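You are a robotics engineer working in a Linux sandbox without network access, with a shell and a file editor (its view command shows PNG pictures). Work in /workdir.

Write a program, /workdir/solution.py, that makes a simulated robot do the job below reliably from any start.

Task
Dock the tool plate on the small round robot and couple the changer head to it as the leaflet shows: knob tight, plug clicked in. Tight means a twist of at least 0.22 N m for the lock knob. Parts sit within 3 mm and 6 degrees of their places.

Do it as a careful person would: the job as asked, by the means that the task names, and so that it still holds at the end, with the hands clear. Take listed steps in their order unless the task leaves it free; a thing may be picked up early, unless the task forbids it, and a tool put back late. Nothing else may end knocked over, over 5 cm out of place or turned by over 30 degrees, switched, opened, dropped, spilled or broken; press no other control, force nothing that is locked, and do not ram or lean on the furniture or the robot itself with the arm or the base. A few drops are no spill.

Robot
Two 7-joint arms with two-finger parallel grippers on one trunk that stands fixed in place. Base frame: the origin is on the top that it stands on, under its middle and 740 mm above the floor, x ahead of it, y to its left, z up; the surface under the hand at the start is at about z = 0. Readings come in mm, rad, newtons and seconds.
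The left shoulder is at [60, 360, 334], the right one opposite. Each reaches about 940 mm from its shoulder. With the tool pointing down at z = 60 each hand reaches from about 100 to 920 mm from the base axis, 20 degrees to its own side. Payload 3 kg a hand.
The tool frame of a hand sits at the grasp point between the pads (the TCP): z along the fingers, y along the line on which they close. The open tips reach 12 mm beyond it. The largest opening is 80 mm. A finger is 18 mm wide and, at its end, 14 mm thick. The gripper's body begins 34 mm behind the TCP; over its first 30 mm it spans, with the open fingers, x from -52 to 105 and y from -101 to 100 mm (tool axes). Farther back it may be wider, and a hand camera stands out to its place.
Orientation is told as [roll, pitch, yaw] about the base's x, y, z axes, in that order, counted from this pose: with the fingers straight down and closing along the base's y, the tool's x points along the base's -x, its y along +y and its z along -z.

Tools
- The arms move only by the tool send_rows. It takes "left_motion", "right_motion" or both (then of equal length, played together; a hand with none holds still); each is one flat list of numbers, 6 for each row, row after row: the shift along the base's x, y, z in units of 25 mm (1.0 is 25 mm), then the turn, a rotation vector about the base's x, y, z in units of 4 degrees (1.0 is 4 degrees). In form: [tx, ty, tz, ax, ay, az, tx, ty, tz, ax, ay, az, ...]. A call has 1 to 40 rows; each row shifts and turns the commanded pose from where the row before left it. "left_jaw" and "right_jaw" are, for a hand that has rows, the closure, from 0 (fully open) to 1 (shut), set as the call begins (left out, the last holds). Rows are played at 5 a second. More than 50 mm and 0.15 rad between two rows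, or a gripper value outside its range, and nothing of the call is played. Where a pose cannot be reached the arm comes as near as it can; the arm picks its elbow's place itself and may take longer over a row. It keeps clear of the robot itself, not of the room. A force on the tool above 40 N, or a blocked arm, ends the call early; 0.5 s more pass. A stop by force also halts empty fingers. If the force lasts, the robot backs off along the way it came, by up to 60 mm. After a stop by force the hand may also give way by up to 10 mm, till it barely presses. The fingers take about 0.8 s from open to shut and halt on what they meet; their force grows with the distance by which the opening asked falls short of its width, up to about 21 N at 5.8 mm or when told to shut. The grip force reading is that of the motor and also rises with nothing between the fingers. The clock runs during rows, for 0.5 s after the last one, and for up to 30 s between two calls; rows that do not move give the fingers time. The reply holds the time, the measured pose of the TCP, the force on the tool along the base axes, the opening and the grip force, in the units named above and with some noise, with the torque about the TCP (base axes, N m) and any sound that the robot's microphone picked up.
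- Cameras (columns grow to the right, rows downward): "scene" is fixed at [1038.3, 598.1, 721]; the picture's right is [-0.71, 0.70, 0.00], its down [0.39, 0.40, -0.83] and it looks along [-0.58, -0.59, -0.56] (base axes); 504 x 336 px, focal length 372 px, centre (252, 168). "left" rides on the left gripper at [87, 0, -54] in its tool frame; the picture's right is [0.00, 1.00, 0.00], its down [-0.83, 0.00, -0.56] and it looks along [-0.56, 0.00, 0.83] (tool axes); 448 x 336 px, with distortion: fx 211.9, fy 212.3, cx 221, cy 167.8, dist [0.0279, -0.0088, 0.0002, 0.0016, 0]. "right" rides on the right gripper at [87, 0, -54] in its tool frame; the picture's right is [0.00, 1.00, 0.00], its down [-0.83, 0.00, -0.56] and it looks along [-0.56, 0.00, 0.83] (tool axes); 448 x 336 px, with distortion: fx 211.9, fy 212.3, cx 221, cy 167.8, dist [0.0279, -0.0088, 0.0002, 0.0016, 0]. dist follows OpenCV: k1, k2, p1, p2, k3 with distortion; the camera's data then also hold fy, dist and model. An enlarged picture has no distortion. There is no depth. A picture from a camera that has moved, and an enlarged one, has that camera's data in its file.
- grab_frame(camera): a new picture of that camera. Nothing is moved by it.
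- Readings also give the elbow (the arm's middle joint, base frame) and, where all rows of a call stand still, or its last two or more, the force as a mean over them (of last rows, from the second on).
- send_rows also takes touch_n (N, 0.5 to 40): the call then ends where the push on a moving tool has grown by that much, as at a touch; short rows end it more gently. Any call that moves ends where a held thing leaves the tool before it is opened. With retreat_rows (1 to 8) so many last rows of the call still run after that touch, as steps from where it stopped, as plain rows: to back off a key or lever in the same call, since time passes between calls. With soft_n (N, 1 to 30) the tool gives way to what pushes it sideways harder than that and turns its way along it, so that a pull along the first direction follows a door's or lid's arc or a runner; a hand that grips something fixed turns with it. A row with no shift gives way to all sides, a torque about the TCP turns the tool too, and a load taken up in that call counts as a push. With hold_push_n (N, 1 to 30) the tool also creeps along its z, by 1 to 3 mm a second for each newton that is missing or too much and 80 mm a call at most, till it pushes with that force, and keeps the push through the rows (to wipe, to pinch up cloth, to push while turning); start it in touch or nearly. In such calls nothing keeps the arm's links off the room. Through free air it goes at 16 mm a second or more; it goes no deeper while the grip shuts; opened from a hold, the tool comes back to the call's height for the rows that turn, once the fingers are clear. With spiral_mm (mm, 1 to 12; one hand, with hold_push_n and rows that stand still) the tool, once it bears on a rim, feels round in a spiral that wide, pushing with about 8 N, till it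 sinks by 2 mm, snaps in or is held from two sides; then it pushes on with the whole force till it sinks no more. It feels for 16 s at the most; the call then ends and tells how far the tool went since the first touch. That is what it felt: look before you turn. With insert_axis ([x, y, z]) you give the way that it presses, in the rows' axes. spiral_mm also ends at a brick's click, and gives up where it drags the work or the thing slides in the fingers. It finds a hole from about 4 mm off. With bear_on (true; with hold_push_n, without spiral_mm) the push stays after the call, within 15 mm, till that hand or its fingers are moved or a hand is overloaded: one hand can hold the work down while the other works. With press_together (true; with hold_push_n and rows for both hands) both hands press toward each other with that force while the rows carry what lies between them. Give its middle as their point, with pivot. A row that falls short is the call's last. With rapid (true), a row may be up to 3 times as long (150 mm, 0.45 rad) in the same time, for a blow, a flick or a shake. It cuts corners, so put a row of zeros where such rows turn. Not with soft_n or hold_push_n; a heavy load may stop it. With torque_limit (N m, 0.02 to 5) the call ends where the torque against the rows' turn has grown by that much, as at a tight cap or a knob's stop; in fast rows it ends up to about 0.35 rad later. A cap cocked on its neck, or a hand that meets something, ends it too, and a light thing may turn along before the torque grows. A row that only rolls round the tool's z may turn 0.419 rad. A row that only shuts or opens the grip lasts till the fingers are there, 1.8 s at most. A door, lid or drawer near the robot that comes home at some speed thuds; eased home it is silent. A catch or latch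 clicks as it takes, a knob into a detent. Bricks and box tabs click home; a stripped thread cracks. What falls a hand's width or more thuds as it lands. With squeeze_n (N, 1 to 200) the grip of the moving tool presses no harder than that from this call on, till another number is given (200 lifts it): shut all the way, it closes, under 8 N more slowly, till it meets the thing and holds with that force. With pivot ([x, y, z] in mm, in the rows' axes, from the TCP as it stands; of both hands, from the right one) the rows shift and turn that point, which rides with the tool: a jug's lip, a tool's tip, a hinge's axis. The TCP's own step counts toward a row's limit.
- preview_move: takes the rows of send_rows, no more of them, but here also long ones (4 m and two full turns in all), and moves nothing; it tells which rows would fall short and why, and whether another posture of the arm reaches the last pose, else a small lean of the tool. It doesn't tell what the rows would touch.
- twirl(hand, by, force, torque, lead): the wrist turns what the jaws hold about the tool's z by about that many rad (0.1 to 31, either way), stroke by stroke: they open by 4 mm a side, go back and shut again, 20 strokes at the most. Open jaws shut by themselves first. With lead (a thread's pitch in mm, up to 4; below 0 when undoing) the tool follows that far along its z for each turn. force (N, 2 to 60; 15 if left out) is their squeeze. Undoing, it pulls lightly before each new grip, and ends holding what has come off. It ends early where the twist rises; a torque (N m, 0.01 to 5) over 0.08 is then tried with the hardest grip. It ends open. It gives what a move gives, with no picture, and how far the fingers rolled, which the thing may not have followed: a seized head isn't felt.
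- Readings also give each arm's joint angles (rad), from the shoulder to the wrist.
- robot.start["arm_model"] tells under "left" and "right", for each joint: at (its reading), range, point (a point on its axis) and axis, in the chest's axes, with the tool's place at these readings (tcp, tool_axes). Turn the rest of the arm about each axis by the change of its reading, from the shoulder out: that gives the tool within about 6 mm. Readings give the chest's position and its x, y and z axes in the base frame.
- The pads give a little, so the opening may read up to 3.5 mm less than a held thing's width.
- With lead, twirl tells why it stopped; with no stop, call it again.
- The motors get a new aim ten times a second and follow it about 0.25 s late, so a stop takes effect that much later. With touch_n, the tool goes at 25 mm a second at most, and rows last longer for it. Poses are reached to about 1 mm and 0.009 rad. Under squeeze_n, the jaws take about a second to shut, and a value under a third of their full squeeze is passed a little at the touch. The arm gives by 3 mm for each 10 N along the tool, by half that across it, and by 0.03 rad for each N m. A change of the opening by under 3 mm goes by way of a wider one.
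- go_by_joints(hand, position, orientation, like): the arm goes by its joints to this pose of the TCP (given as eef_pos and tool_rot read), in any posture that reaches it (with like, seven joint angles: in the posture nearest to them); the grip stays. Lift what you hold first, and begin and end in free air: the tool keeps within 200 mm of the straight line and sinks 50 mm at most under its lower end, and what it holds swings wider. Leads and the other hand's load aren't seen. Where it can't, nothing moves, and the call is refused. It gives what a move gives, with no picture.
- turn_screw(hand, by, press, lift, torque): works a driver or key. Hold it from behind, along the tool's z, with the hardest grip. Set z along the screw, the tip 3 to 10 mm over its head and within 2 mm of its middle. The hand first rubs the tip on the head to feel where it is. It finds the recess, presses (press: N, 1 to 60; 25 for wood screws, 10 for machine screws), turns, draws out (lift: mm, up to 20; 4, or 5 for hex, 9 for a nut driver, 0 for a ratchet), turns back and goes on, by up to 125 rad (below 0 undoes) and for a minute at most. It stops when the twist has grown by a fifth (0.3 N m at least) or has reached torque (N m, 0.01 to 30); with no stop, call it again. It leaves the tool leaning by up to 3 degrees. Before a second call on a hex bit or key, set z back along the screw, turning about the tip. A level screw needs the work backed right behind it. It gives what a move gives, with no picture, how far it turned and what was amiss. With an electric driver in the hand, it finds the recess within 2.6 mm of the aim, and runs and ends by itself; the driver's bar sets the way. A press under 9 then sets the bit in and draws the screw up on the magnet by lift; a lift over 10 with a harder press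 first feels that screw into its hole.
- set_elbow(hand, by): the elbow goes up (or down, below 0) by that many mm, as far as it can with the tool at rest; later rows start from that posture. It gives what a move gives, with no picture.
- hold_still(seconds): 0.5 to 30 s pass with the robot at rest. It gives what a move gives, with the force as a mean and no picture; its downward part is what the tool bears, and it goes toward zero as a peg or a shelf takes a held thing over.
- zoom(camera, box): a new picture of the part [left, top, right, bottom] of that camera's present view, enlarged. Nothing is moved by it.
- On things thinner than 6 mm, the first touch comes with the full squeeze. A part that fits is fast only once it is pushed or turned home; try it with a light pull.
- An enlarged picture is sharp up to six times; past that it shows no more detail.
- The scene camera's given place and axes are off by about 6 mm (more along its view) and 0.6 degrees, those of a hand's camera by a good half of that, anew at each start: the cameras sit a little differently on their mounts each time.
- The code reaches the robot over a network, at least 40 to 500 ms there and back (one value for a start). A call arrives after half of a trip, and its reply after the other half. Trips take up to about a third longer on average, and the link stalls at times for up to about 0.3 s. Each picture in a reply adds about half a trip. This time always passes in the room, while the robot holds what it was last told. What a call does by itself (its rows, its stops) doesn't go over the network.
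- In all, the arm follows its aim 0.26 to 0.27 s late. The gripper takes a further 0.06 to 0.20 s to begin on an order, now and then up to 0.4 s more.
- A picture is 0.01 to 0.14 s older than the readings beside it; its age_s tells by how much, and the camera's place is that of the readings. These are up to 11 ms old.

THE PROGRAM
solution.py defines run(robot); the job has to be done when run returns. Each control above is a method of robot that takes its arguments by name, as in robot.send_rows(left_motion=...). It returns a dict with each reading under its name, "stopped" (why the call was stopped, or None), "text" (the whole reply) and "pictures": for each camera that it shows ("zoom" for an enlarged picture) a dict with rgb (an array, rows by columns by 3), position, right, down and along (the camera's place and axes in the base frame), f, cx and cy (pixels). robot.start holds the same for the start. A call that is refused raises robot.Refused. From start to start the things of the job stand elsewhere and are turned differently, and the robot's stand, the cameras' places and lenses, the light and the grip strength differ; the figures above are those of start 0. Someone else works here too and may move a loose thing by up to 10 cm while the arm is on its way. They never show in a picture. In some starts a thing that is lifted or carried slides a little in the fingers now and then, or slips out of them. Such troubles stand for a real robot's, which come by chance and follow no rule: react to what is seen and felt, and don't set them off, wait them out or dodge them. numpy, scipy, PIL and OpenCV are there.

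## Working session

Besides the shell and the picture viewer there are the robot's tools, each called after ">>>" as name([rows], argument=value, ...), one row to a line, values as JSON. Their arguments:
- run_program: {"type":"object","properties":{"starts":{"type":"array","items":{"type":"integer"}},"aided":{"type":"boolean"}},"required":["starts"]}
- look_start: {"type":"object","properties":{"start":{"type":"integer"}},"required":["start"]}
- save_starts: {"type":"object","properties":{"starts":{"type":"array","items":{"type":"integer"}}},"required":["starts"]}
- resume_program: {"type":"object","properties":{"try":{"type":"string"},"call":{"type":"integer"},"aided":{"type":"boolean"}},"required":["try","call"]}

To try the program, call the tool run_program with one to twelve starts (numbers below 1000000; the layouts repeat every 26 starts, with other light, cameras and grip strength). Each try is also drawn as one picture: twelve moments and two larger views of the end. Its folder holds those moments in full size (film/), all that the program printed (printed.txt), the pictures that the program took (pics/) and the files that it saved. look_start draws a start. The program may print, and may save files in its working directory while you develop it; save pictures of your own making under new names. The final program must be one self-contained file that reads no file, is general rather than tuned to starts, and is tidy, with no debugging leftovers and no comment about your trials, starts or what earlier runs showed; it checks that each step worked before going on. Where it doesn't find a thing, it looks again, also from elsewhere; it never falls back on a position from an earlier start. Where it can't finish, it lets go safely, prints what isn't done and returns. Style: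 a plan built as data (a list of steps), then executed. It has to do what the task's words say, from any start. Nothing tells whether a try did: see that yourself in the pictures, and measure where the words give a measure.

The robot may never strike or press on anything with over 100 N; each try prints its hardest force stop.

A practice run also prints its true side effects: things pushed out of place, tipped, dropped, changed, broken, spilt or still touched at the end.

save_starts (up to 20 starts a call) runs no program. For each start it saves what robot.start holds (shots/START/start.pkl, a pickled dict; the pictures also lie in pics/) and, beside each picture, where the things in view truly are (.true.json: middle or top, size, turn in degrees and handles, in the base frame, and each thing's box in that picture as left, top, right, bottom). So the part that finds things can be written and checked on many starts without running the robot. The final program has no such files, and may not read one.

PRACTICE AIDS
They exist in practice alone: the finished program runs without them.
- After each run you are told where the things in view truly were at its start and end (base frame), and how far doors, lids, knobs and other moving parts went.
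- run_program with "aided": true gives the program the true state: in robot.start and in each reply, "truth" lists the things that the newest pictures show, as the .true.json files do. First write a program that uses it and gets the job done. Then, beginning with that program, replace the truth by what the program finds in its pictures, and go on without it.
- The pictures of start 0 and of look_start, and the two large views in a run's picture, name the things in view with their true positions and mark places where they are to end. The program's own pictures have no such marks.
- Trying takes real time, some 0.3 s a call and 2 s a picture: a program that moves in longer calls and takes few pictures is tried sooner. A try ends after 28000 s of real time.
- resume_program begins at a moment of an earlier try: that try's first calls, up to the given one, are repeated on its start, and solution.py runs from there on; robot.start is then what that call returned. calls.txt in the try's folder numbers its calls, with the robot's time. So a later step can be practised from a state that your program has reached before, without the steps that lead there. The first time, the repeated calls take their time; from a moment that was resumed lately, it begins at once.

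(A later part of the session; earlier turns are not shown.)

```bash
cd /workdir && wc -l src/*.py && cat src/1_geometry.py src/2_shapes.py
```

```text
  117 src/1_geometry.py
  214 src/2_shapes.py
  466 src/3_vision.py
  215 src/4_arm.py
  375 src/5_plan.py
  573 src/6_job.py
 1960 total
"""Dock the tool plate on the round robot and couple the changer head to it.

Lengths are in mm and angles in degrees, in the robot's base frame, unless a name says otherwise.
A pose is a 4 x 4 matrix. A hand's state is (x, y, z, yaw, pitch): its fingers always close level.
"""
import copy
import itertools
from dataclasses import dataclass, field, replace
from functools import lru_cache

import cv2
import numpy as np
from numpy.lib.stride_tricks import sliding_window_view
from scipy.ndimage import gaussian_filter1d
from scipy.optimize import least_squares
from scipy.sparse.csgraph import dijkstra
from scipy.spatial import ConvexHull, KDTree
from scipy.spatial.transform import Rotation


class Trouble(Exception):
    """Something did not work out; the step may be tried again."""
    weight = 1


class DeadEnd(Trouble):
    """Every way was tried, so that trying again is less likely to help."""
    weight = 4


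def ask(robot, control, **arguments):
    try:
        return getattr(robot, control)(**arguments)
    except robot.Refused as refusal:
        raise Trouble(f"{control} was refused: {refusal}") from refusal


# ------------------------------------------------------------------------------------ geometry

UP = np.array([0.0, 0.0, 1.0])
TOOL_DOWN = np.diag([-1.0, 1.0, -1.0, 1.0])


def pose(place=(0, 0, 0), yaw=0.0, pitch=0.0, roll=0.0):
    matrix = np.eye(4)
    matrix[:3, :3] = Rotation.from_euler("xyz", [roll, pitch, yaw], degrees=True).as_matrix()
    matrix[:3, 3] = place
    return matrix


def tool_poses(states):
    """The tool's poses for an array of hand states."""
    states = np.reshape(states, (-1, 5))
    matrices = np.tile(np.eye(4), (len(states), 1, 1))
    matrices[:, :3, :3] = Rotation.from_euler("yz", states[:, [4, 3]], degrees=True).as_matrix()
    matrices[:, :3, 3] = states[:, :3]
    return matrices @ TOOL_DOWN


def state_of(tool):
    """The hand state nearest to a pose of the tool."""
    turn = (tool @ TOOL_DOWN)[:3, :3]
    angles = np.degrees([np.arctan2(-turn[0, 1], turn[1, 1]), np.arctan2(-turn[2, 0], turn[2, 2])])
    return np.r_[tool[:3, 3], angles]


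def nudge(offsets):
    """A small motion, given as a shift and a rotation vector."""
    matrix = np.eye(4)
    matrix[:3, :3] = cv2.Rodrigues(np.radians(offsets[3:]))[0]
    matrix[:3, 3] = offsets[:3]
    return matrix


def inverse(matrix):
    return np.linalg.inv(matrix)


def moved(matrix, points):
    return np.asarray(points, float) @ matrix[:3, :3].T + matrix[:3, 3]


def length(vectors):
    return np.linalg.norm(vectors, axis=-1)


def unit(vectors):
    return vectors / np.maximum(length(vectors), 1e-9)[..., None]


def heading(vector):
    return np.degrees(np.arctan2(vector[..., 1], vector[..., 0]))


def direction(yaw):
    return np.array([np.cos(np.radians(yaw)), np.sin(np.radians(yaw)), 0.0])


def wrapped(angle):
    return (angle + 180) % 360 - 180


def angle_between(first, second):
    return float(np.degrees(np.arccos(np.clip(first @ second, -1, 1))))


def hull_of(*groups):
    """The corners of the least convex area that holds some groups of flat points."""
    points = np.vstack(groups).astype(np.float32)
    return cv2.convexHull(points)[:, 0] if len(points) else points


def thinned(points, step):
    """Indices of about one point for each cube of the given size."""
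    return np.unique(np.floor(points / step + 0.37).astype(int), axis=0, return_index=True)[1]


# -------------------------------------------------------------------------------------- shapes

CAMERA_IN_TOOL = np.array([[0, -0.827, -0.562, 87], [1, 0, 0, 0], [0, -0.562, 0.827, -54], [0, 0, 0, 1]])


class Solid:
    """A convex piece of one colour."""

    def __init__(self, colour, *corners):
        self.colour = colour
        self.hull = ConvexHull(np.vstack(corners))
        self.corners = self.hull.points[self.hull.vertices]
        self.planes = np.unique(self.hull.equations.round(4) + 0.0, axis=0)

    def edges(self, step):
        """Rows of: a point on an edge, the edge's direction, the normals of its two faces."""
        hull, rows = self.hull, []
        for face, others in enumerate(hull.neighbors):
            for other in others[others > face]:
                first, second = hull.equations[[face, other], :3]
                if first @ second < 0.99999:
                    a, b = hull.points[np.intersect1d(hull.simplices[face], hull.simplices[other])]
                    count = max(1, round(length(b - a) / step))
                    rows += [np.r_[a + (b - a) * (i + 0.5) / count, unit(b - a), first, second]
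                             for i in range(count)]
        return np.array(rows)

    def faces(self, step):
        """Rows of: a point on the surface, the normal there."""
        rows = []
        for (a, b, c), plane in zip(self.hull.points[self.hull.simplices], self.hull.equations):
            count = int(2 * max(length(b - a), length(c - a)) / step) + 1
            u, v = (np.mgrid[:count, :count].reshape(2, -1, 1) + 1 / 3) / count
            points = (a + u * (b - a) + v * (c - a))[(u + v)[:, 0] < 1]
            rows.append(np.c_[points, np.tile(plane[:3], (len(points), 1))])
        rows = np.vstack(rows)
        return rows[thinned(rows[:, :3], step)]

    def distance(self, points):
        """How far points lie outside: exact over a face, too small beside an edge."""
        return (points @ self.planes[:, :3].T + self.planes[:, 3]).max(-1)

    def hides(self, points, eye):
        height = points @ self.planes[:, :3].T + self.planes[:, 3] + 0.3
        climb = (eye - points) @ self.planes[:, :3].T
        crossing = -height / np.where(np.abs(climb) < 1e-9, 1e-9, climb)
        enter = np.where(climb < 0, crossing, 0).max(1)
        return enter < np.where(climb >= 0, crossing, 1).min(1)


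@dataclass
class Mark:
    """A ring on a top face or, with no inner radius, a rim such as the mouth of a hole."""
    centre: tuple
    outer: float
    inner: float = 0.0
    colour: str = ""


class Shape:
    """A thing's solids and marks, with points on its edges and faces. Its foot is at z = 0.

    Solids given as bulk take up room, but are too rough to be matched with pictures.
    """

    def __init__(self, solids, marks=(), step=2.5, bulk=()):
        self.solids, self.marks = [*solids, *bulk], marks
        self.corners = np.vstack([solid.corners for solid in self.solids])
        low, high = self.corners.min(0), self.corners.max(0)
        self.size, self.middle = high - low, (low + high) / 2
        self.radius = length(self.corners - self.middle).max()
        edges, faces, colours = [solid.edges(step) for solid in solids], [], []
        for solid in solids:
            rows = solid.faces(step)
            for mark in marks:
                rows = rows[length(rows[:, :3] - mark.centre) > mark.outer + 1]
            faces.append(rows)
            colours += [solid.colour] * len(rows)
        for mark in marks:
            out, up = circle(1, 0, 28), np.tile(UP, (28, 1))
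            edges += [np.c_[mark.centre + radius * out, np.cross(up, out), up, up]
                      for radius in (mark.inner, mark.outer) if radius]
            if mark.colour:
                faces.append(np.c_[mark.centre + (mark.inner + mark.outer) / 2 * out, up])
                colours += [mark.colour] * 28
        self.edges, self.faces, self.colours = np.vstack(edges), np.vstack(faces), np.array(colours)
        skin = np.vstack([self.corners, self.edges[:, :3], self.faces[:, :3]]
                         + [solid.faces(step)[:, :3] for solid in bulk])
        self.skin = skin[thinned(skin, max(step, 4))]

    def distance(self, points):
        return np.min([solid.distance(points) for solid in self.solids], axis=0)

    def hides(self, points, eye):
        hidden = length(np.cross(unit(points - eye), self.middle - eye)) < self.radius
        if hidden.any():
            hidden[hidden] = np.any([solid.hides(points[hidden], eye) for solid in self.solids], axis=0)
        return hidden


def circle(radius, z, count=32):
    return np.array([radius * direction(360 * i / count) + z * UP for i in range(count)])


def box(x, y, z):
    return np.array(list(itertools.product(x, y, z)), float)


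def turned(colour, *profile, count=32):
    """A round solid from pairs of radius and height."""
    return Solid(colour, *[circle(radius, z, count) for radius, z in profile])


def oval(colour, radius, half_width, height):
    """A disc with two flat sides."""
    limit = np.degrees(np.arcsin(half_width / radius))
    rim = np.array([side * radius * direction(a) for a in np.linspace(-limit, limit, 13) for side in (1, -1)])
    return Solid(colour, rim, rim + height * UP)


def rest_post(colour, spigot, pin):
    return Shape([turned(colour, (spigot - 1.2, 0), (spigot, 1.5), (spigot, 12)),
                  turned(colour, (10, 12), (10, 36)),
                  turned(colour, (pin, 36), (pin, 45), (pin - 1.5, 49))])


@lru_cache(None)
def hand_shape(opening, with_camera=True):
    """The gripper, in the tool's frame."""
    gap = opening / 2
    fingers = [Solid("", box((-9, 9), (side * gap, side * (gap + 14)), (-8, 12)),
                     box((-10.5, 10.5), (side * (gap + 13), side * (gap + 28)), (-34,))) for side in (1, -1)]
    palm = Solid("", box((-19, 19), (-101, 101), (-34,)), box((-32, 32), (-103, 103), (-85, -160)))
    sensor = Solid("", box((-52, -20), (-16, 16), (-78, -42)))
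    camera = Solid("", moved(CAMERA_IN_TOOL, box((-13, 13), (-13, 13), (-25, 0))))
    stalk = Solid("", box((88,), (-6, 6), (-76, -62)), box((28,), (-6, 6), (-96, -80)))
    return Shape(fingers + [palm, sensor] + [camera, stalk] * with_camera, step=12)


ROUND_PARTS = ("blue post", "orange post", "pin", "knob", "plug")
FLAT_TOPS = {"round robot": 100, "holder": 18, "plate": 140, "head": 166}
PIN_HOLES = [(-20, 15), (20, 15)]
RINGS = [Mark((-38, 0, 100), 14.95, 12, "blue ink"), Mark((38, 0, 100), 14.95, 12, "orange ink")]
DRUM = [turned("grey", (118, 88), (118, 100), count=72), turned("", (126, 10), (126, 45), (118, 86), count=72)]
SHAPES = {
    "drum": Shape(DRUM, step=10),
    "round robot": Shape([], [Mark((0, 0, 100), 118), *RINGS], step=10, bulk=DRUM),
    "blue post": rest_post("blue", 6, 5),
    "orange post": rest_post("orange", 5, 3.5),
    "plate": Shape(
        [oval("gold", 51.6, 26.8, 16), turned("", (3.8, 16), (3.8, 54), count=16)],
        [Mark((-38, 0, 16), 8.4, 6.7, "not gold"), Mark((38, 0, 16), 8.4, 6.7)]
        + [Mark((*hole, 16), 7.3) for hole in PIN_HOLES], step=3),
    "pin": Shape([turned("steel", (5, 0), (6, 1), (6, 30), (3.5, 36))], step=1.5),
    "head": Shape(
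        [oval("grey", 45.8, 26.7, 26), Solid("blue", box((-75.5, -45), (-16.8, 16.8), (0, 21.5))),
         Solid("black", box((45.7, 81.8), (-17.8, 17.8), (0, 26)))],
        [Mark((0, 0, 26), 5.5), Mark((64, 0, 26), 7.3)] + [Mark((*hole, 26), 7.3) for hole in PIN_HOLES], step=3,
        bulk=[Solid("", box((-87, -75), (-13, 13), (6, 16)))]),
    "knob": Shape([turned("red", (17.2, 0), (16.7, 18))], [Mark((0, 0, 18), 6.4, 4.4)]),
    "plug": Shape([turned("", (5.5, 0), (6, 1), (6, 10)), turned("", (9, 10), (9, 20.1)),
                   turned("green", (8.9, 20.1), (8.9, 37.1), (5.8, 43.2))]),
    "holder": Shape([Solid("white", box((-75, 75), (-50, 50), (0, 18)))], step=8),
    "leaflet": Shape([Solid("white", box((-210, 210), (-95, -93), (0,)), box((-210, 210), (52, 54), (265,)))], step=14,
                     bulk=[Solid("", box((-208, 208), (-90, 96), (0,)), box((-208, 208), (54,), (260,)))]),
    "mast": Shape([turned("", (55, 0), (55, 50)), Solid("", box((-130, 70), (-35, 35), (50, 115))),
                   Solid("", circle(22, 115, 12), circle(22, 800, 12) - (165, 0, 0))], step=14),
    "arm base": Shape([turned("", (80, 0), (70, 400)),
                       Solid("", box((-155, 35), (-100, 100), (0, 20)), box((-155, 0), (-75, 75), (110,)))], step=20),
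}


@dataclass
class Thing:
    """A shape at a pose."""
    name: str
    pose: np.ndarray
    shape: Shape = None
    score: float = 0.0

    def __post_init__(self):
        self.shape = self.shape or SHAPES[self.name]

    @property
    def middle(self):
        return moved(self.pose, self.shape.middle)

    @property
    def skin(self):
        return moved(self.pose, self.shape.skin)

    def at(self, new_pose):
        return Thing(self.name, new_pose, self.shape, self.score)

    def distance(self, points):
        return self.shape.distance(moved(inverse(self.pose), points))

    def hides(self, points, eye):
        back = inverse(self.pose)
        return self.shape.hides(moved(back, points), moved(back, eye))


def by_score(thing):
    return thing.score


def best_first(things):
    return sorted(things, key=by_score, reverse=True)


def upright(thing):
    return thing.pose[2, 2] > 0.95
```

```bash
cd /workdir && cat src/3_vision.py
```

```text
# -------------------------------------------------------------------------------------- vision

MOUNT_SLACK = np.array([3, 3, 3, 0.4, 0.4, 0.4])
NEUTRAL = np.array([0.2, -0.16])
HUES = {"blue": (134, 0.4), "green": (-150, 0.2), "gold": (-82, 0.22), "orange": (-49, 0.25), "red": (-5, 0.25),
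        "blue ink": (124, 0.12), "orange ink": (-28, 0.14)}


def ramp(values, low, high):
    return np.clip((values - low) / (high - low), 0, 1).astype(np.float32)


def blurred(image, sigma):
    return cv2.GaussianBlur(image, (0, 0), sigma)


class Camera:
    """A camera, with what has been learnt of it: its mount's error, and the table's tint in its pictures."""

    def __init__(self, robot, name):
        picture = robot.start["pictures"][name]
        self.robot, self.name = robot, name
        self.size = np.array(picture["rgb"].shape[1::-1])
        self.focal, self.centre = picture["f"], np.array([picture["cx"], picture["cy"]])
        self.mount, self.bias, self.tint = np.zeros(6), np.zeros(3), np.zeros(2)
        self.learn_tint(View(picture, self))

    def learn_tint(self, view):
        """The table is the commonest bluish thing in a wide picture."""
        chroma = view.chroma.reshape(-1, 2) + self.tint
        bluish = chroma[chroma[:, 1] - chroma[:, 0] > 0.2]
        if len(bluish) > 0.04 * len(chroma):
            self.tint = np.median(bluish, axis=0)
            for _ in range(4):
                self.tint = np.median(chroma[length(chroma - self.tint) < 0.08], axis=0)

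    def take(self, middle=None, zoom=1.0, hand=None):
        """An enlarged picture, which is free of distortion."""
        half = self.size / 2 / np.clip(zoom, 1.02, 5)
        middle = np.clip(self.size / 2 if middle is None else middle, half, self.size - half)
        frame = [int(round(value)) for value in (*(middle - half), *(middle + half))]
        return View(ask(self.robot, "zoom", camera=self.name, box=frame)["pictures"]["zoom"], self, hand)


class View:
    """A picture, its camera, and the hand that the camera rides on."""

    def __init__(self, picture, camera, hand=None):
        self.rgb = np.asarray(picture["rgb"], np.float32)
        self.size = np.array(self.rgb.shape[1::-1])
        self.camera, self.hand, self.maps = camera, hand, {}
        self.given = np.eye(4)
        axes = np.array([picture["right"], picture["down"], picture["along"]], float).T
        self.given[:3, :3] = Rotation.from_matrix(axes).as_matrix()
        self.given[:3, 3] = picture["position"] + camera.bias
        self.focal = np.array([picture["f"], picture.get("fy", picture["f"])], float)
        self.centre = np.array([picture["cx"], picture["cy"]], float) - 0.5

    def halved(self):
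        if "halved" not in self.maps:
            half = self.maps["halved"] = copy.copy(self)
            half.rgb, half.maps = cv2.pyrDown(self.rgb), {}
            half.size, half.focal, half.centre = np.array(half.rgb.shape[1::-1]), self.focal / 2, self.centre / 2
        return self.maps["halved"]

    @property
    def chroma(self):
        """Log ratios of red and blue to green, less the table's."""
        logs = np.log(blurred(self.rgb, 0.7) + 4)
        return logs[..., [0, 2]] - logs[..., [1]] - self.camera.tint

    def colour(self, name):
        """For each pixel, from 0 to 1, how well it fits a colour."""
        if name not in self.maps:
            chroma = self.chroma
            tinge = chroma - NEUTRAL
            if name in HUES:
                hue, least = HUES[name]
                fit = ramp(length(tinge), least - 0.07, least + 0.05) * ramp(np.abs(wrapped(heading(tinge) - hue)), 26, 14)
            elif name == "not gold":
                fit = 1 - self.colour("gold")
            elif name == "table":
                fit = ramp(length(chroma), 0.12, 0.06)
            elif name == "print":
                fit = ramp(blurred(self.edge_maps().max(0) * self.colour("white"), 5), 0.2, 0.55)
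            elif name in ("steel", "black"):
                fit = ramp(length(chroma - NEUTRAL / 2), 0.32, 0.2)
            else:
                fit = ramp(length(tinge), 0.19, 0.11)
            self.maps[name] = fit
        return self.maps[name]

    def oddness(self, span):
        """How far each pixel stands out, in light or colour, from what lies within some pixels of it."""
        logs = np.log(blurred(self.rgb, 0.8) + 8)
        excess = logs - cv2.medianBlur((logs * 44 + 0.5).astype(np.uint8), 2 * int(span) + 1) / 44
        return np.maximum(ramp(np.abs(excess.mean(2)), 0.05, 0.25), ramp(np.abs(excess[..., 0] - excess[..., 2]), 0.08, 0.17))

    def edge_maps(self):
        """For eight directions, how clearly an edge crosses each pixel or its neighbours."""
        if "edges" not in self.maps:
            smooth = blurred(self.rgb, 0.7)
            dx, dy = (cv2.Sobel(smooth, cv2.CV_32F, *order) / 8 for order in ((1, 0), (0, 1)))
            xx, yy, xy = (dx * dx).sum(2), (dy * dy).sum(2), (dx * dy).sum(2)
            strength = ramp(np.sqrt(xx + yy) / (smooth.mean(2) + 25), 0.012, 0.05)
            angle = np.arctan2(2 * xy, xx - yy) / 2
            maps = [strength * ramp(np.abs(np.cos(angle - k * np.pi / 8)), 0.75, 0.96) for k in range(8)]
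            self.maps["edges"] = np.array([(cv2.dilate(each, None) + blurred(each, 1)) / 2 for each in maps])
        return self.maps["edges"]

    @property
    def pose(self):
        return self.given @ nudge(self.camera.mount)

    @property
    def eye(self):
        return self.pose[:3, 3]

    def project(self, points, camera=None):
        camera = self.pose if camera is None else camera
        local = (points - camera[:3, 3]) @ camera[:3, :3]
        return self.centre + self.focal * local[..., :2] / np.maximum(local[..., 2:], 1e-3)

    def at_height(self, pixels, z):
        """Where the rays through these pixels meet a level."""
        flat = (np.asarray(pixels, float) - self.centre) / self.focal
        rays = np.concatenate([flat, np.ones_like(flat[..., :1])], -1) @ self.pose[:3, :3].T
        return self.eye + rays * (z - self.eye[2]) / np.minimum(rays[..., 2:], -1e-3)

    def scale(self, point):
        """Pixels for each mm at that point."""
        return self.focal[0] / max((point - self.eye) @ self.pose[:3, 2], 1)

    def shows(self, points, others=()):
        pixels, eye = self.project(points), self.eye
        seen = ((pixels > 2) & (pixels < self.size - 3)).all(1)
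        for other in [*others, *([self.hand] if self.hand else [])]:
            seen[seen] = ~other.hides(points[seen], eye)
        return seen


def outline(thing, view, others=()):
    """The edge points that a view should show: in the thing's frame, as pixels, with their normals."""
    edges = thing.shape.edges
    eye = moved(inverse(thing.pose), view.eye)
    sight = unit(eye - edges[:, :3])
    first, second = ((edges[:, i:i + 3] * sight).sum(1) for i in (6, 9))
    bend = (edges[:, 6:9] * edges[:, 9:]).sum(1)
    creased = (np.minimum(first, second) > 0) & ((bend < 0.5) | (bend > 0.99999))
    edges = edges[(first * second < 0) | creased]
    edges = edges[view.shows(moved(thing.pose, edges[:, :3]), [thing, *others])]
    pixels = view.project(moved(thing.pose, edges[:, :3]))
    along = unit(view.project(moved(thing.pose, edges[:, :3] + 0.05 * edges[:, 3:6])) - pixels)
    return edges[:, :3], pixels, along[:, ::-1] * (1, -1)


def patches(thing, view, others=()):
    """For each of a thing's colours, pixels at which a view should show it. Sides that mirror are left out."""
    faces, colours = thing.shape.faces, thing.shape.colours
    facing = (faces[:, 3:] * unit(moved(inverse(thing.pose), view.eye) - faces[:, :3])).sum(1) > 0.35
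    on_gold = any(other.name == "plate" and other.distance(thing.middle) < 10 for other in others)
    mirroring = ("grey", "black", "steel") if on_gold and upright(thing) else ("grey", "black")
    facing &= (faces[:, 5] > 0.7) | np.isin(colours, mirroring, invert=True)
    result = {}
    for colour in sorted(set(colours[facing]) - {""}):
        points = moved(thing.pose, faces[facing & (colours == colour), :3])
        points = points[::len(points) // 50 + 1]
        points = points[view.shows(points, [thing, *others])]
        if len(points) > 3:
            result[colour] = view.project(points)
    return result


def surround(thing, view, others=()):
    """Pixels just outside a thing, where the table should show if the thing stands on it."""
    hull = cv2.convexHull(view.project(moved(thing.pose, thing.shape.corners)).astype(np.float32))[:, 0]
    hull = np.r_[hull, hull[:1]]
    run = np.r_[0, np.cumsum(length(np.diff(hull, axis=0)))]
    pixels = np.stack([np.interp(np.linspace(0, run[-1], 40, endpoint=False), run, each) for each in hull.T], 1)
    pixels += 5.5 * unit(pixels - pixels.mean(0))
    return pixels[view.shows(view.at_height(pixels, 0), others)]


def colour_score(thing, view, others=()):
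    fits = [sample(view.colour(colour), pixels[None]).mean() for colour, pixels in patches(thing, view, others).items()]
    return float(np.mean(fits)) if fits else 0.0


def sample(image, pixels):
    pixels = pixels.astype(np.float32)
    return cv2.remap(image, pixels[..., 0], pixels[..., 1], cv2.INTER_LINEAR, borderMode=cv2.BORDER_REPLICATE)


def nearest_edges(view, pixels, normals, reach):
    """For each pixel: the distance along its normal to the clearest edge nearby, and how clear that is."""
    steps = np.arange(-reach - 2, reach + 2.01, 0.5)
    profile = sample(view.rgb, pixels[:, None] + steps[:, None] * normals[:, None])
    slope = length(gaussian_filter1d(profile, 1.6, axis=1, order=1))[:, 3:-3]
    steps = steps[3:-3]
    before, here, after = slope[:, :-2], slope[:, 1:-1], slope[:, 2:]
    peaks = np.where((here >= before) & (here > after), here, 0)
    best = (np.sqrt(peaks) * np.exp(-0.7 * (steps[1:-1] / reach) ** 2)).argmax(1)
    before, peak, after = (values[np.arange(len(best)), best] for values in (before, peaks, after))
    fraction = np.clip(0.25 * (before - after) / np.minimum(before - 2 * peak + after, -1e-6), -0.25, 0.25)
    contrast = peak / (profile.mean((1, 2)) + 25)
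    return steps[best + 1] + fraction, np.clip((contrast - 0.006) / 0.02, 0, 1)


def refine(thing, views, slack, others=(), axes=None, reaches=(5, 3, 2), mount_slack=np.zeros(6)):
    """Fit a thing's edges to pictures. Its score is the share of edges found where they should be.

    `slack` tells how far it may shift along and turn about `axes` (the base's if left out);
    `mount_slack` does the same for the camera's mount, which is then corrected too.
    """
    frame = np.eye(4) if axes is None else axes.copy()
    frame[:3, 3] = thing.middle
    before, after = frame, inverse(frame) @ thing.pose
    slack = np.r_[slack, mount_slack].astype(float)
    free, values, mount = slack > 0, np.zeros(12), views[0].camera.mount.copy()
    for reach in reaches:
        current, matches = thing.at(before @ nudge(values[:6]) @ after), []
        for view in views:
            points, pixels, normals = outline(current, view, others)
            if len(points):
                shifts, weights = nearest_edges(view, pixels, normals, reach)
                matches.append((view, points, pixels + shifts[:, None] * normals, normals, weights))
        if sum(len(match[1]) for match in matches) < 12:
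            return Thing(thing.name, thing.pose, thing.shape)

        def misses():
            placed, shift = before @ nudge(values[:6]) @ after, values[6:] if free[6:].any() else None
            return np.concatenate([
                ((view.project(moved(placed, points), None if shift is None else view.given @ nudge(mount + shift))
                  - found) * normals).sum(1) for view, points, found, normals, _ in matches])

        def residuals(guess):
            values[free] = guess
            miss = misses() / (reach / 4)
            return np.r_[np.sqrt(weights * np.log1p(miss ** 2)) * np.sign(miss), 2 * guess / slack[free]]

        weights = np.concatenate([match[4] for match in matches])
        values[free] = least_squares(residuals, values[free] + 1e-3, x_scale=slack[free], max_nfev=12,
                                     diff_step=None).x
        if free[6:].any():
            views[0].camera.mount[:] = mount + values[6:]
    score = float(np.mean(weights * np.exp(-0.5 * misses() ** 2)))
    return Thing(thing.name, before @ nudge(values[:6]) @ after, thing.shape, score)


def slide(thing, view, radius, others=()):
    """Slide a thing over its level, by up to about that radius, to where its edges and colours fit best."""
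    while view.scale(thing.middle) * min(thing.shape.radius, 70) > 42:
        view = view.halved()
    points, pixels, normals = outline(thing, view, others)
    colours = patches(thing, view, others)
    if len(pixels) < 12 or not colours:
        return Thing(thing.name, thing.pose, thing.shape)
    anchor = moved(thing.pose, points.mean(0))
    reach = int(np.clip(radius * view.scale(anchor), 2, 24))

    def gathered(maps, layers, at):
        padded = np.pad(maps, ((0, 0), (reach, reach), (reach, reach)))
        windows = sliding_window_view(padded, (2 * reach + 1,) * 2, axis=(1, 2))
        return windows[layers, at[:, 1].round().astype(int), at[:, 0].round().astype(int)].mean(0)

    fit = gathered(view.edge_maps(), (heading(normals) / 22.5).round().astype(int) % 8, pixels)
    fit = fit * (0.15 + np.mean([gathered(view.colour(name)[None], 0, at) for name, at in colours.items()], axis=0))
    around = surround(thing, view) if abs(thing.skin[:, 2].min()) < 11 else []
    if len(around):
        fit *= 0.2 + 0.8 * gathered(view.colour("table")[None], 0, around)
    best = np.array(np.unravel_index(fit.argmax(), fit.shape))[::-1] - reach
    shift = view.at_height(view.project(anchor) + best, anchor[2]) - anchor
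    return Thing(thing.name, pose(shift) @ thing.pose, thing.shape, float(fit.max()))


def judged(thing, view, others=(), slack=None):
    """Fit a thing that stands on a level to a picture, and score it by its edges and colours."""
    symmetric = thing.name in ROUND_PARTS and upright(thing)
    reach = max(2.5, view.scale(thing.middle) * min(thing.shape.radius, 70) / 12)
    thing = refine(thing, [view], slack or [4, 4, 0, 0, 0, 0 if symmetric else 6], others, reaches=(reach, reach / 2 + 1, 2))
    thing.score *= 0.2 + 0.8 * colour_score(thing, view, others)
    around = surround(thing, view, others) if abs(thing.skin[:, 2].min()) < 11 else []
    if len(around):
        thing.score *= ramp(sample(view.colour("table"), around[None]).mean(), -0.1, 0.7)
    return thing


def fit_in_hand(part, view, tool):
    """Fit a held part to a picture: as it was gripped or, if that fits clearly better, slid or swung."""
    spin = 0 if part.name in ROUND_PARTS else 1.5
    best = refine(part, [view], [1.5, 0.5, 0.4, 0.4, 1, spin], axes=tool, reaches=(7, 4, 2))
    coarse = view.halved()
    guesses = [part.at(tool @ pose((0, 0, sunk), pitch=swing) @ inverse(tool) @ part.pose)
               for sunk in (-3, 0, 3, 6, 10, 14) for swing in (0, -7, 7, -15, 15, -25, 25)]
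    guesses = best_first(slide(guess, coarse, 9) for guess in guesses)
    for guess in guesses[:3]:
        guess = refine(guess, [view], [3, 1, 3, 0.5, 5, 2 * spin], axes=tool, reaches=(7, 4, 2))
        sideways = abs(moved(inverse(tool), guess.middle)[1] - moved(inverse(tool), part.middle)[1])
        if guess.score > best.score + 0.08 and sideways < 3:
            best = guess
    return best


def visible_share(thing, view, others=()):
    return view.shows(thing.skin, others).mean()


def seeds(view, solid, others):
    """Pixels at which a blob of a solid's colour and size stands out, the clearest first."""
    span, coarse = np.sort(np.ptp(solid.corners, axis=0))[1] * view.scale(view.at_height(view.size / 2, 0)), view
    while span > 20:
        span, coarse = span / 2, coarse.halved()
    plain = solid.colour == "steel"
    image = coarse.oddness(2 * span + 2) if plain else coarse.colour(solid.colour)
    blob = blurred(image, 0.3 * span + 0.3) - (1.3 if plain else 0.8) * blurred(image, 1.3 * span + 1)
    peaks = np.argwhere((blob == cv2.dilate(blob, np.ones((int(span) | 1,) * 2))) & (blob > 0.08))
    for pixel in peaks[np.argsort(-blob[tuple(peaks.T)])][:40, ::-1] * view.focal / coarse.focal:
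        level = level_under(view, pixel, 6, others)
        spot = view.at_height(pixel, level + 6)
        if length(spot[:2]) < 1300 and view.shows(spot[None], others)[0]:
            yield pixel, level


def rest_poses(name, lying):
    """The ways in which a thing can rest on a level: standing, or lying after a fall."""
    if lying:
        turns = [pose(yaw=yaw, pitch=90) for yaw in range(0, 360, 12)] if name in ROUND_PARTS else []
    elif name in ROUND_PARTS:
        turns = [pose()]
    else:
        turns = [pose(yaw=yaw) for yaw in range(0, 180 if name == "holder" else 360, 9)]
    return [pose(-moved(turn, SHAPES[name].corners)[:, 2].min() * UP) @ turn for turn in turns]


def end_for_end(thing):
    return thing.at(pose(thing.middle, 180) @ pose(-thing.middle) @ thing.pose)


def search(name, view, others=(), may_lie=False):
    """Things of this kind that a picture seems to show. Lying ones have to fit a little better."""
    shape, found = SHAPES[name], []
    solid = max(shape.solids, key=lambda each: (each.colour in HUES, bool(each.colour), each.hull.volume))
    sites = itertools.islice(seeds(view, solid, others), 3 if solid.colour in HUES else 8)
    for (pixel, level), lying in itertools.product(sites, {False, may_lie}):
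        guesses = []
        for rest in rest_poses(name, lying):
            anchor = moved(rest, solid.corners.mean(0))
            guess = Thing(name, pose(view.at_height(pixel, level + anchor[2]) - anchor) @ rest)
            guesses.append(slide(guess, view, 0.3 * shape.radius + 8))
        guesses = best_first(guess for guess in guesses if guess.score > 0.15)[:2]
        for guess in guesses + [end_for_end(guess) for guess in guesses if lying]:
            thing = judged(guess, view, others)
            thing.score -= 0.06 * lying
            clash = any(other.distance(thing.skin).min() < -6 or other.distance(thing.middle) < 3 for other in others)
            if not clash and visible_share(thing, view, others) > 0.55:
                found.append(thing)
    return found


def level_under(view, pixel, height, others):
    """The height of the surface that bears what is seen at a pixel: the table, or a flat top over it."""
    tops = [(FLAT_TOPS[other.name], other) for other in others if other.name in FLAT_TOPS]
    return max((top for top, other in tops if other.distance(view.at_height(pixel, top + height) - (height + 2) * UP) < 0),
               default=0.0)


def table_region(view):
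    """The outlines, as pixels, of the large table-coloured areas."""
    mask = cv2.morphologyEx((view.colour("table") > 0.5).astype(np.uint8), cv2.MORPH_OPEN, np.ones((5, 5)))
    outlines = cv2.findContours(mask, cv2.RETR_LIST, cv2.CHAIN_APPROX_NONE)[0]
    return [each for each in outlines if cv2.contourArea(each) > 0.015 * mask.size]


def find_drum(view):
    """Where the round robot's body stands in a wide picture, whichever way it faces."""
    table = view.at_height(np.vstack(table_region(view))[:, 0], 0)[:, :2]
    low, high = np.maximum(table.min(0), -1100), np.minimum(table.max(0), 1100)
    places = [np.array([x, y, 0]) for x in np.arange(low[0], high[0], 80) for y in np.arange(low[1], high[1], 80)]
    guesses = [Thing("drum", pose(place)) for place in places]
    guesses = [slide(guess, view, 50) for guess in guesses if visible_share(guess, view) > 0.7]
    guesses = best_first(guesses)[:4]
    return max((judged(guess, view, slack=[10, 10, 0, 0, 0, 0]) for guess in guesses), key=by_score)


def ring_pixels(centre, view):
    """Where a picture shows the middles of the two rings on the round robot that stands near a place."""
    steps = np.arange(-100, 100, 0.5)
    grid = centre + np.dstack([*np.meshgrid(steps, steps), np.full((len(steps),) * 2, 100)])
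    radii = np.hypot(*np.mgrid[-40:41, -40:41]) / 2
    band = np.exp(-0.5 * ((radii - 13.5) / 1.5) ** 2)
    stencil = band / band.sum() - (radii < 20) / (radii < 20).sum()
    matches = [cv2.filter2D(sample(view.colour(ring.colour), view.project(grid)), -1, stencil) for ring in RINGS]
    middles = np.array([grid.reshape(-1, 3)[match.argmax()] for match in matches])
    clear = min(match.max() for match in matches) > 0.17 and abs(length(middles[1] - middles[0]) - 76) < 15
    return view.project(middles) if clear else None


def find_rings(centre, view):
    """The round robot, if a picture shows its rings."""
    pixels = ring_pixels(centre, view)
    if pixels is None:
        return None
    blue, orange = view.at_height(pixels, 100)
    return Thing("round robot", pose((blue + orange) / 2 - 100 * UP, heading(orange - blue)))


def tune_camera(rings, views):
    """Correct a hand camera's mount until its pictures of the round robot agree. Returns the round robot."""
    sightings = [(view, ring_pixels(rings.pose[:3, 3], view)) for view in views]
    sightings = [(view, pixels) for view, pixels in sightings if pixels is not None]
    if len(sightings) < 4:
        raise Trouble("too few pictures show the rings")

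    def placed(values):
        return rings.pose @ pose((values[0], values[1], 0), values[2])

    def residuals(values):
        middles = moved(placed(values), [ring.centre for ring in RINGS])
        misses = [view.project(middles, view.given @ nudge(values[3:])) - pixels for view, pixels in sightings]
        return np.r_[np.ravel(misses), 0.5 * values[3:] / MOUNT_SLACK]

    values = least_squares(residuals, np.full(9, 1e-3), loss="soft_l1").x
    views[0].camera.mount[:] = values[3:]
    return refine(rings.at(placed(values)), views, [1, 1, 0, 0, 0, 0.5], reaches=(3, 2), mount_slack=MOUNT_SLACK / 2)


def leaflet_guesses(view):
    """Poses at which the leaflet's foot runs along a straight border of the table's colour."""
    guesses = []
    for border in table_region(view):
        corners = view.at_height(cv2.approxPolyDP(border, 2.0, True)[:, 0], 0)
        for first, second in zip(corners, np.roll(corners, 1, axis=0)):
            if 70 < length(second - first) < 470:
                for start, end in ((first, second), (second, first)):
                    turn = pose(yaw=heading(end - start))
                    guesses += [pose(start - moved(turn, (-210, -95, 0))) @ turn,
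                                pose(end - moved(turn, (210, -95, 0))) @ turn]
    return [Thing("leaflet", guess) for guess in guesses if length(guess[:2, 3]) < 1300]


def leaflet_support(leaflet, view, others):
    """How much of a leaflet's outline a picture shows against the table, with print inside it."""
    board = moved(leaflet.pose, leaflet.shape.faces[::5, :3])
    inside = view.project(board[view.shows(board, [leaflet, *others])])[None]
    _, pixels, normals = outline(leaflet, view, others) if inside.size > 8 else (None, [], None)
    if len(pixels) < 5:
        return 0.0
    outward = 4 * normals * np.sign(((pixels - view.project(board.mean(0))) * normals).sum(1))[:, None]
    table = view.colour("table")
    border = (sample(table, (pixels + outward)[None]) - 2 * sample(table, (pixels - outward)[None])).sum()
    return float(border + (sample(view.colour("print"), inside) - sample(table, inside) - 0.2).sum())


def find_leaflet(views, work, others):
    """The leaflet, which faces the work, if the pictures show it."""
    guesses = [guess for view in views for guess in leaflet_guesses(view)]
    guesses = [guess for guess in guesses if moved(inverse(guess.pose), work)[1] < 0]
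    for _ in range(2):
        for guess in guesses:
            guess.score = sum(leaflet_support(guess, view, others) for view in views)
        guesses = best_first(guesses)[:4]
        best = guesses[0] if guesses and guesses[0].score > 20 else None
        guesses += [refine(guess, views, [15, 15, 0, 0, 0, 4], others, reaches=(8, 4)) for guess in guesses]
    return best
```

```bash
cd /workdir && cat src/4_arm.py
```

```text
# ---------------------------------------------------------------------------------------- arms

UPPER_ARM, FOREARM = slice(0, 5), slice(5, 15)
LINK_RADII = [62] * 10 + [70, 80] + [55] * 3
HAND_BALLS = np.array([[0, 0, -20, 55], [0, 62, -70, 50], [0, -62, -70, 50], [90, 0, -65, 30]])
BALL_RADII = np.r_[LINK_RADII, HAND_BALLS[:, 3]]


class Arm:
    """One arm with its hand and camera: what it can reach, where it is, and its motions."""

    def __init__(self, robot, side, readings):
        self.robot, self.side, self.readings = robot, side, readings
        self.camera = Camera(robot, side)
        model, chest = robot.start["arm_model"][side], np.eye(4)
        chest[:3] = np.c_[np.transpose(readings["chest axes"]), readings["chest position"]]
        self.zero, self.limits = np.array(model["at"]), np.array(model["range"])
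        self.points, self.axes = moved(chest, model["point"]), unit(np.array(model["axis"]) @ chest[:3, :3].T)
        self.tool_at_zero = np.eye(4)
        self.tool_at_zero[:3] = chest[:3] @ np.r_[np.c_[np.transpose(model["tool_axes"]), model["tcp"]], [[0, 0, 0, 1]]]
        self.twists = np.zeros((7, 4, 4))
        self.twists[:, :3, :3] = np.cross(np.eye(3), self.axes[:, None])
        self.twists[:, :3, 3] = np.cross(self.points, self.axes)
        self.shoulder = self.points[0]
        self.roll_sign = np.sign(self.chain(self.zero[None])[1][0, 6] @ -self.tool_at_zero[:3, 2])
        self.aim = self.tool

    # What the readings tell.

    @property
    def tool(self):
        roll, pitch, yaw = np.degrees(self.readings[self.side + "_tool_rot"])
        return pose(self.readings[self.side + "_eef_pos"] + self.camera.bias, yaw, pitch, roll) @ TOOL_DOWN

    @property
    def joints(self):
        return np.array(self.readings[self.side + "_joint angles"])

    @property
    def state(self):
        return self.unwound(state_of(self.tool), self.joints[6])

    @property
    def opening(self):
        return self.readings[self.side + "_gripper_width"]

    # Kinematics.

    def azimuth(self, states):
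        return heading(states[..., :2] - self.shoulder[:2])

    def unwound(self, states, wrist=None):
        """The same states, with the yaw that lies nearest to the wrist's angle (or its mid range)."""
        states = np.array(states, float)
        wrist = self.limits[6].mean() if wrist is None else wrist
        near = self.azimuth(states) + self.roll_sign * np.degrees(wrist)
        states[..., 3] = near + wrapped(states[..., 3] - near)
        return states

    def chain(self, joints):
        """For rows of joint angles: a point on each joint's axis, the axes, and the tool's pose."""
        change = (joints - self.zero)[..., None, None]
        links = np.eye(4) + np.sin(change) * self.twists + (1 - np.cos(change)) * (self.twists @ self.twists)
        for joint in range(1, 7):
            links[:, joint] = links[:, joint - 1] @ links[:, joint]
        points, axes = ((links[..., :3, :3] @ vectors[..., None])[..., 0] for vectors in (self.points, self.axes))
        return points + links[..., :3, 3], axes, links[:, 6] @ self.tool_at_zero

    def joint_step(self, joints, goals, scale, freedom, damping):
        """A least change of the joints toward some poses of the tool, and how far off those are."""
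        points, axes, tools = self.chain(joints)
        twist = Rotation.from_matrix(goals[:, :3, :3] @ tools[:, :3, :3].transpose(0, 2, 1)).as_rotvec()
        error = np.c_[(goals[:, :3, 3] - tools[:, :3, 3]) / scale, twist]
        jacobian = np.concatenate([np.cross(axes, tools[:, None, :3, 3] - points) / scale, axes], 2) * freedom[:, None]
        gain = np.linalg.solve(jacobian.transpose(0, 2, 1) @ jacobian + damping * np.eye(6), error[..., None])
        step = (jacobian @ gain)[..., 0] * freedom
        return step / np.maximum(1, 2 * np.abs(step).max(1, keepdims=True)), length(error)

    def solve(self, states):
        """Joint angles for hand states, elbow up, and whether each state is reached."""
        goals, joints = tool_poses(states), np.tile([0, 0.2, 0, 2.0, 0, 0.9, 0], (len(states), 1))
        joints[:, 0] = np.radians(self.azimuth(states)) * np.sign(self.axes[0, 2])
        joints[:, 6] = np.radians(states[:, 3] - self.azimuth(states)) * self.roll_sign
        for _ in range(24):
            joints = np.clip(joints, self.limits[:, 0], self.limits[:, 1])
            step, error = self.joint_step(joints, goals, 300, np.array([1, 1, 0.15, 1, 1, 1, 1]), 0.002)
            joints = joints + step
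        return joints, error < 0.005

    def track(self, states):
        """The joint angles that the arm will pass through: it moves its joints as little as it can."""
        joints, result = self.joints[None], []
        for goal in tool_poses(states):
            for _ in range(3):
                joints = joints + self.joint_step(joints, goal[None], 1000, np.ones(7), 1e-5)[0]
            result.append(joints[0])
        return np.array(result)

    def balls(self, joints):
        """Centres of balls (see BALL_RADII) that fill the links and the hand."""
        points, axes, tools = self.chain(np.reshape(joints, (-1, 7)))

        def housing(joint, reach):
            return [points[:, joint] + side * reach * axes[:, joint] for side in (1, -1)]

        def link(joint):
            return [points[:, joint] + (points[:, joint + 1] - points[:, joint]) * share for share in (0.25, 0.5, 0.75)]

        centres = housing(1, 68) + link(1) + housing(3, 58) + housing(5, 62) + link(3)
        in_tool = [(0, 0, -260), (0, 0, -205), (0, 0, -150), *HAND_BALLS[:, :3]]
        return np.stack(centres + [tools[:, :3, :3] @ point + tools[:, :3, 3] for point in np.array(in_tool)], 1)

    def postures(self, states):
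        return self.balls(self.solve(np.array(states, float))[0])

    def silhouette(self, inset=0):
        """Points round the arm as it stands now."""
        balls = zip(self.balls(self.joints)[0], BALL_RADII)
        return np.vstack([centre + circle(radius - inset, 0, 12) for centre, radius in balls])

    # Motions.

    def call(self, control, **arguments):
        reply = ask(self.robot, control, **arguments)
        self.readings.update(reply)
        return reply

    def rows(self, states):
        """The rows that take the commanded pose through these states."""
        poses = np.r_[self.aim[None], tool_poses(states)]
        twists = Rotation.from_matrix(poses[1:, :3, :3] @ poses[:-1, :3, :3].transpose(0, 2, 1)).as_rotvec()
        return np.c_[np.diff(poses[:, :3, 3], axis=0) / 25, np.degrees(twists) / 4].ravel().tolist()

    def trust_readings(self, share):
        """Bring the remembered command closer to the measured pose."""
        gap = inverse(self.aim) @ self.tool
        twist = Rotation.from_matrix(gap[:3, :3]).as_rotvec(degrees=True)
        self.aim = self.aim @ nudge(share * np.r_[gap[:3, 3], twist])

    def play(self, states, opening=None, **options):
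        """Send one row for each state. Returns the last reply."""
        if opening is not None:
            options[self.side + "_jaw"] = float(np.clip(1 - opening / 80, 0, 1))
        for first in range(0, len(states), 40):
            part = states[first:first + 40]
            reply = self.call("send_rows", **{self.side + "_motion": self.rows(part)}, **options)
            self.aim = tool_poses(part[-1])[0]
            astray = length(self.aim[:3, 3] - self.tool[:3, 3]) > 8
            self.trust_readings(1.0 if reply["stopped"] or astray or "hold_push_n" in options else 0.3)
            if reply["stopped"] or astray:
                break
        return reply

    @property
    def commanded(self):
        return self.unwound(state_of(self.aim), self.joints[6])

    def glide(self, goal, step=30.0, **options):
        """Go straight to a state nearby."""
        start, goal = self.commanded, np.array(goal, float)
        goal[3] = start[3] + wrapped(goal[3] - start[3])
        return self.play(spaced([start, goal], step)[1:], **options)

    def shift(self, offset, step=30.0, **options):
        return self.glide(self.commanded + np.r_[offset, 0, 0], step, **options)

    def settle(self, goal, tolerance=0.5):
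        """Go to a state nearby and work off the error that remains across the table."""
        for _ in range(5):
            self.glide(goal, 12)
            if length(self.state[:2] - goal[:2]) < tolerance:
                break
            self.trust_readings(0.7)

    def set_opening(self, opening):
        return self.play([self.commanded] * 3, opening)

    def lift_elbow(self):
        self.call("set_elbow", hand=self.side, by=80)
        self.trust_readings(0.3)

    def can_play(self, states):
        """Whether the robot itself expects to reach all of these states."""
        states = states[np.unique(np.linspace(0, len(states) - 1, 38).astype(int))]
        return "fall short" not in ask(self.robot, "preview_move", **{self.side + "_motion": self.rows(states)})["text"]

    def set_bias(self, bias):
        """Shift what this arm reads, so that both arms agree on where things are."""
        self.camera.bias = self.camera.bias + bias
        self.aim = pose(bias) @ self.aim

    # Pictures.

    def look_at_pixel(self, pixel, zoom):
        return self.camera.take(pixel, zoom, Thing("hand", self.tool, hand_shape(round(self.opening), False)))

    def look(self, point=None, radius=None):
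        """The camera's whole picture, or one enlarged to show that radius round a point."""
        if point is None:
            return self.look_at_pixel(None, 1)
        local = moved(inverse(self.tool @ CAMERA_IN_TOOL), point)
        pixel = self.camera.centre + self.camera.focal * local[:2] / local[2]
        return self.look_at_pixel(pixel, self.camera.size[1] / 2 / (self.camera.focal * radius / local[2]))


def spaced(states, step):
    """States along straight lines through the given ones, at most `step` mm and a like angle apart."""
    result = [np.array(states[0], float)]
    for start, end in zip(states, states[1:]):
        change = np.subtract(end, start)
        count = int(np.ceil(max(length(change[:3]) / step, length(change[3:]) / min(7.5, step / 2), 1e-6)))
        result += [start + change * (i + 1) / count for i in range(count)]
    return np.array(result)
```

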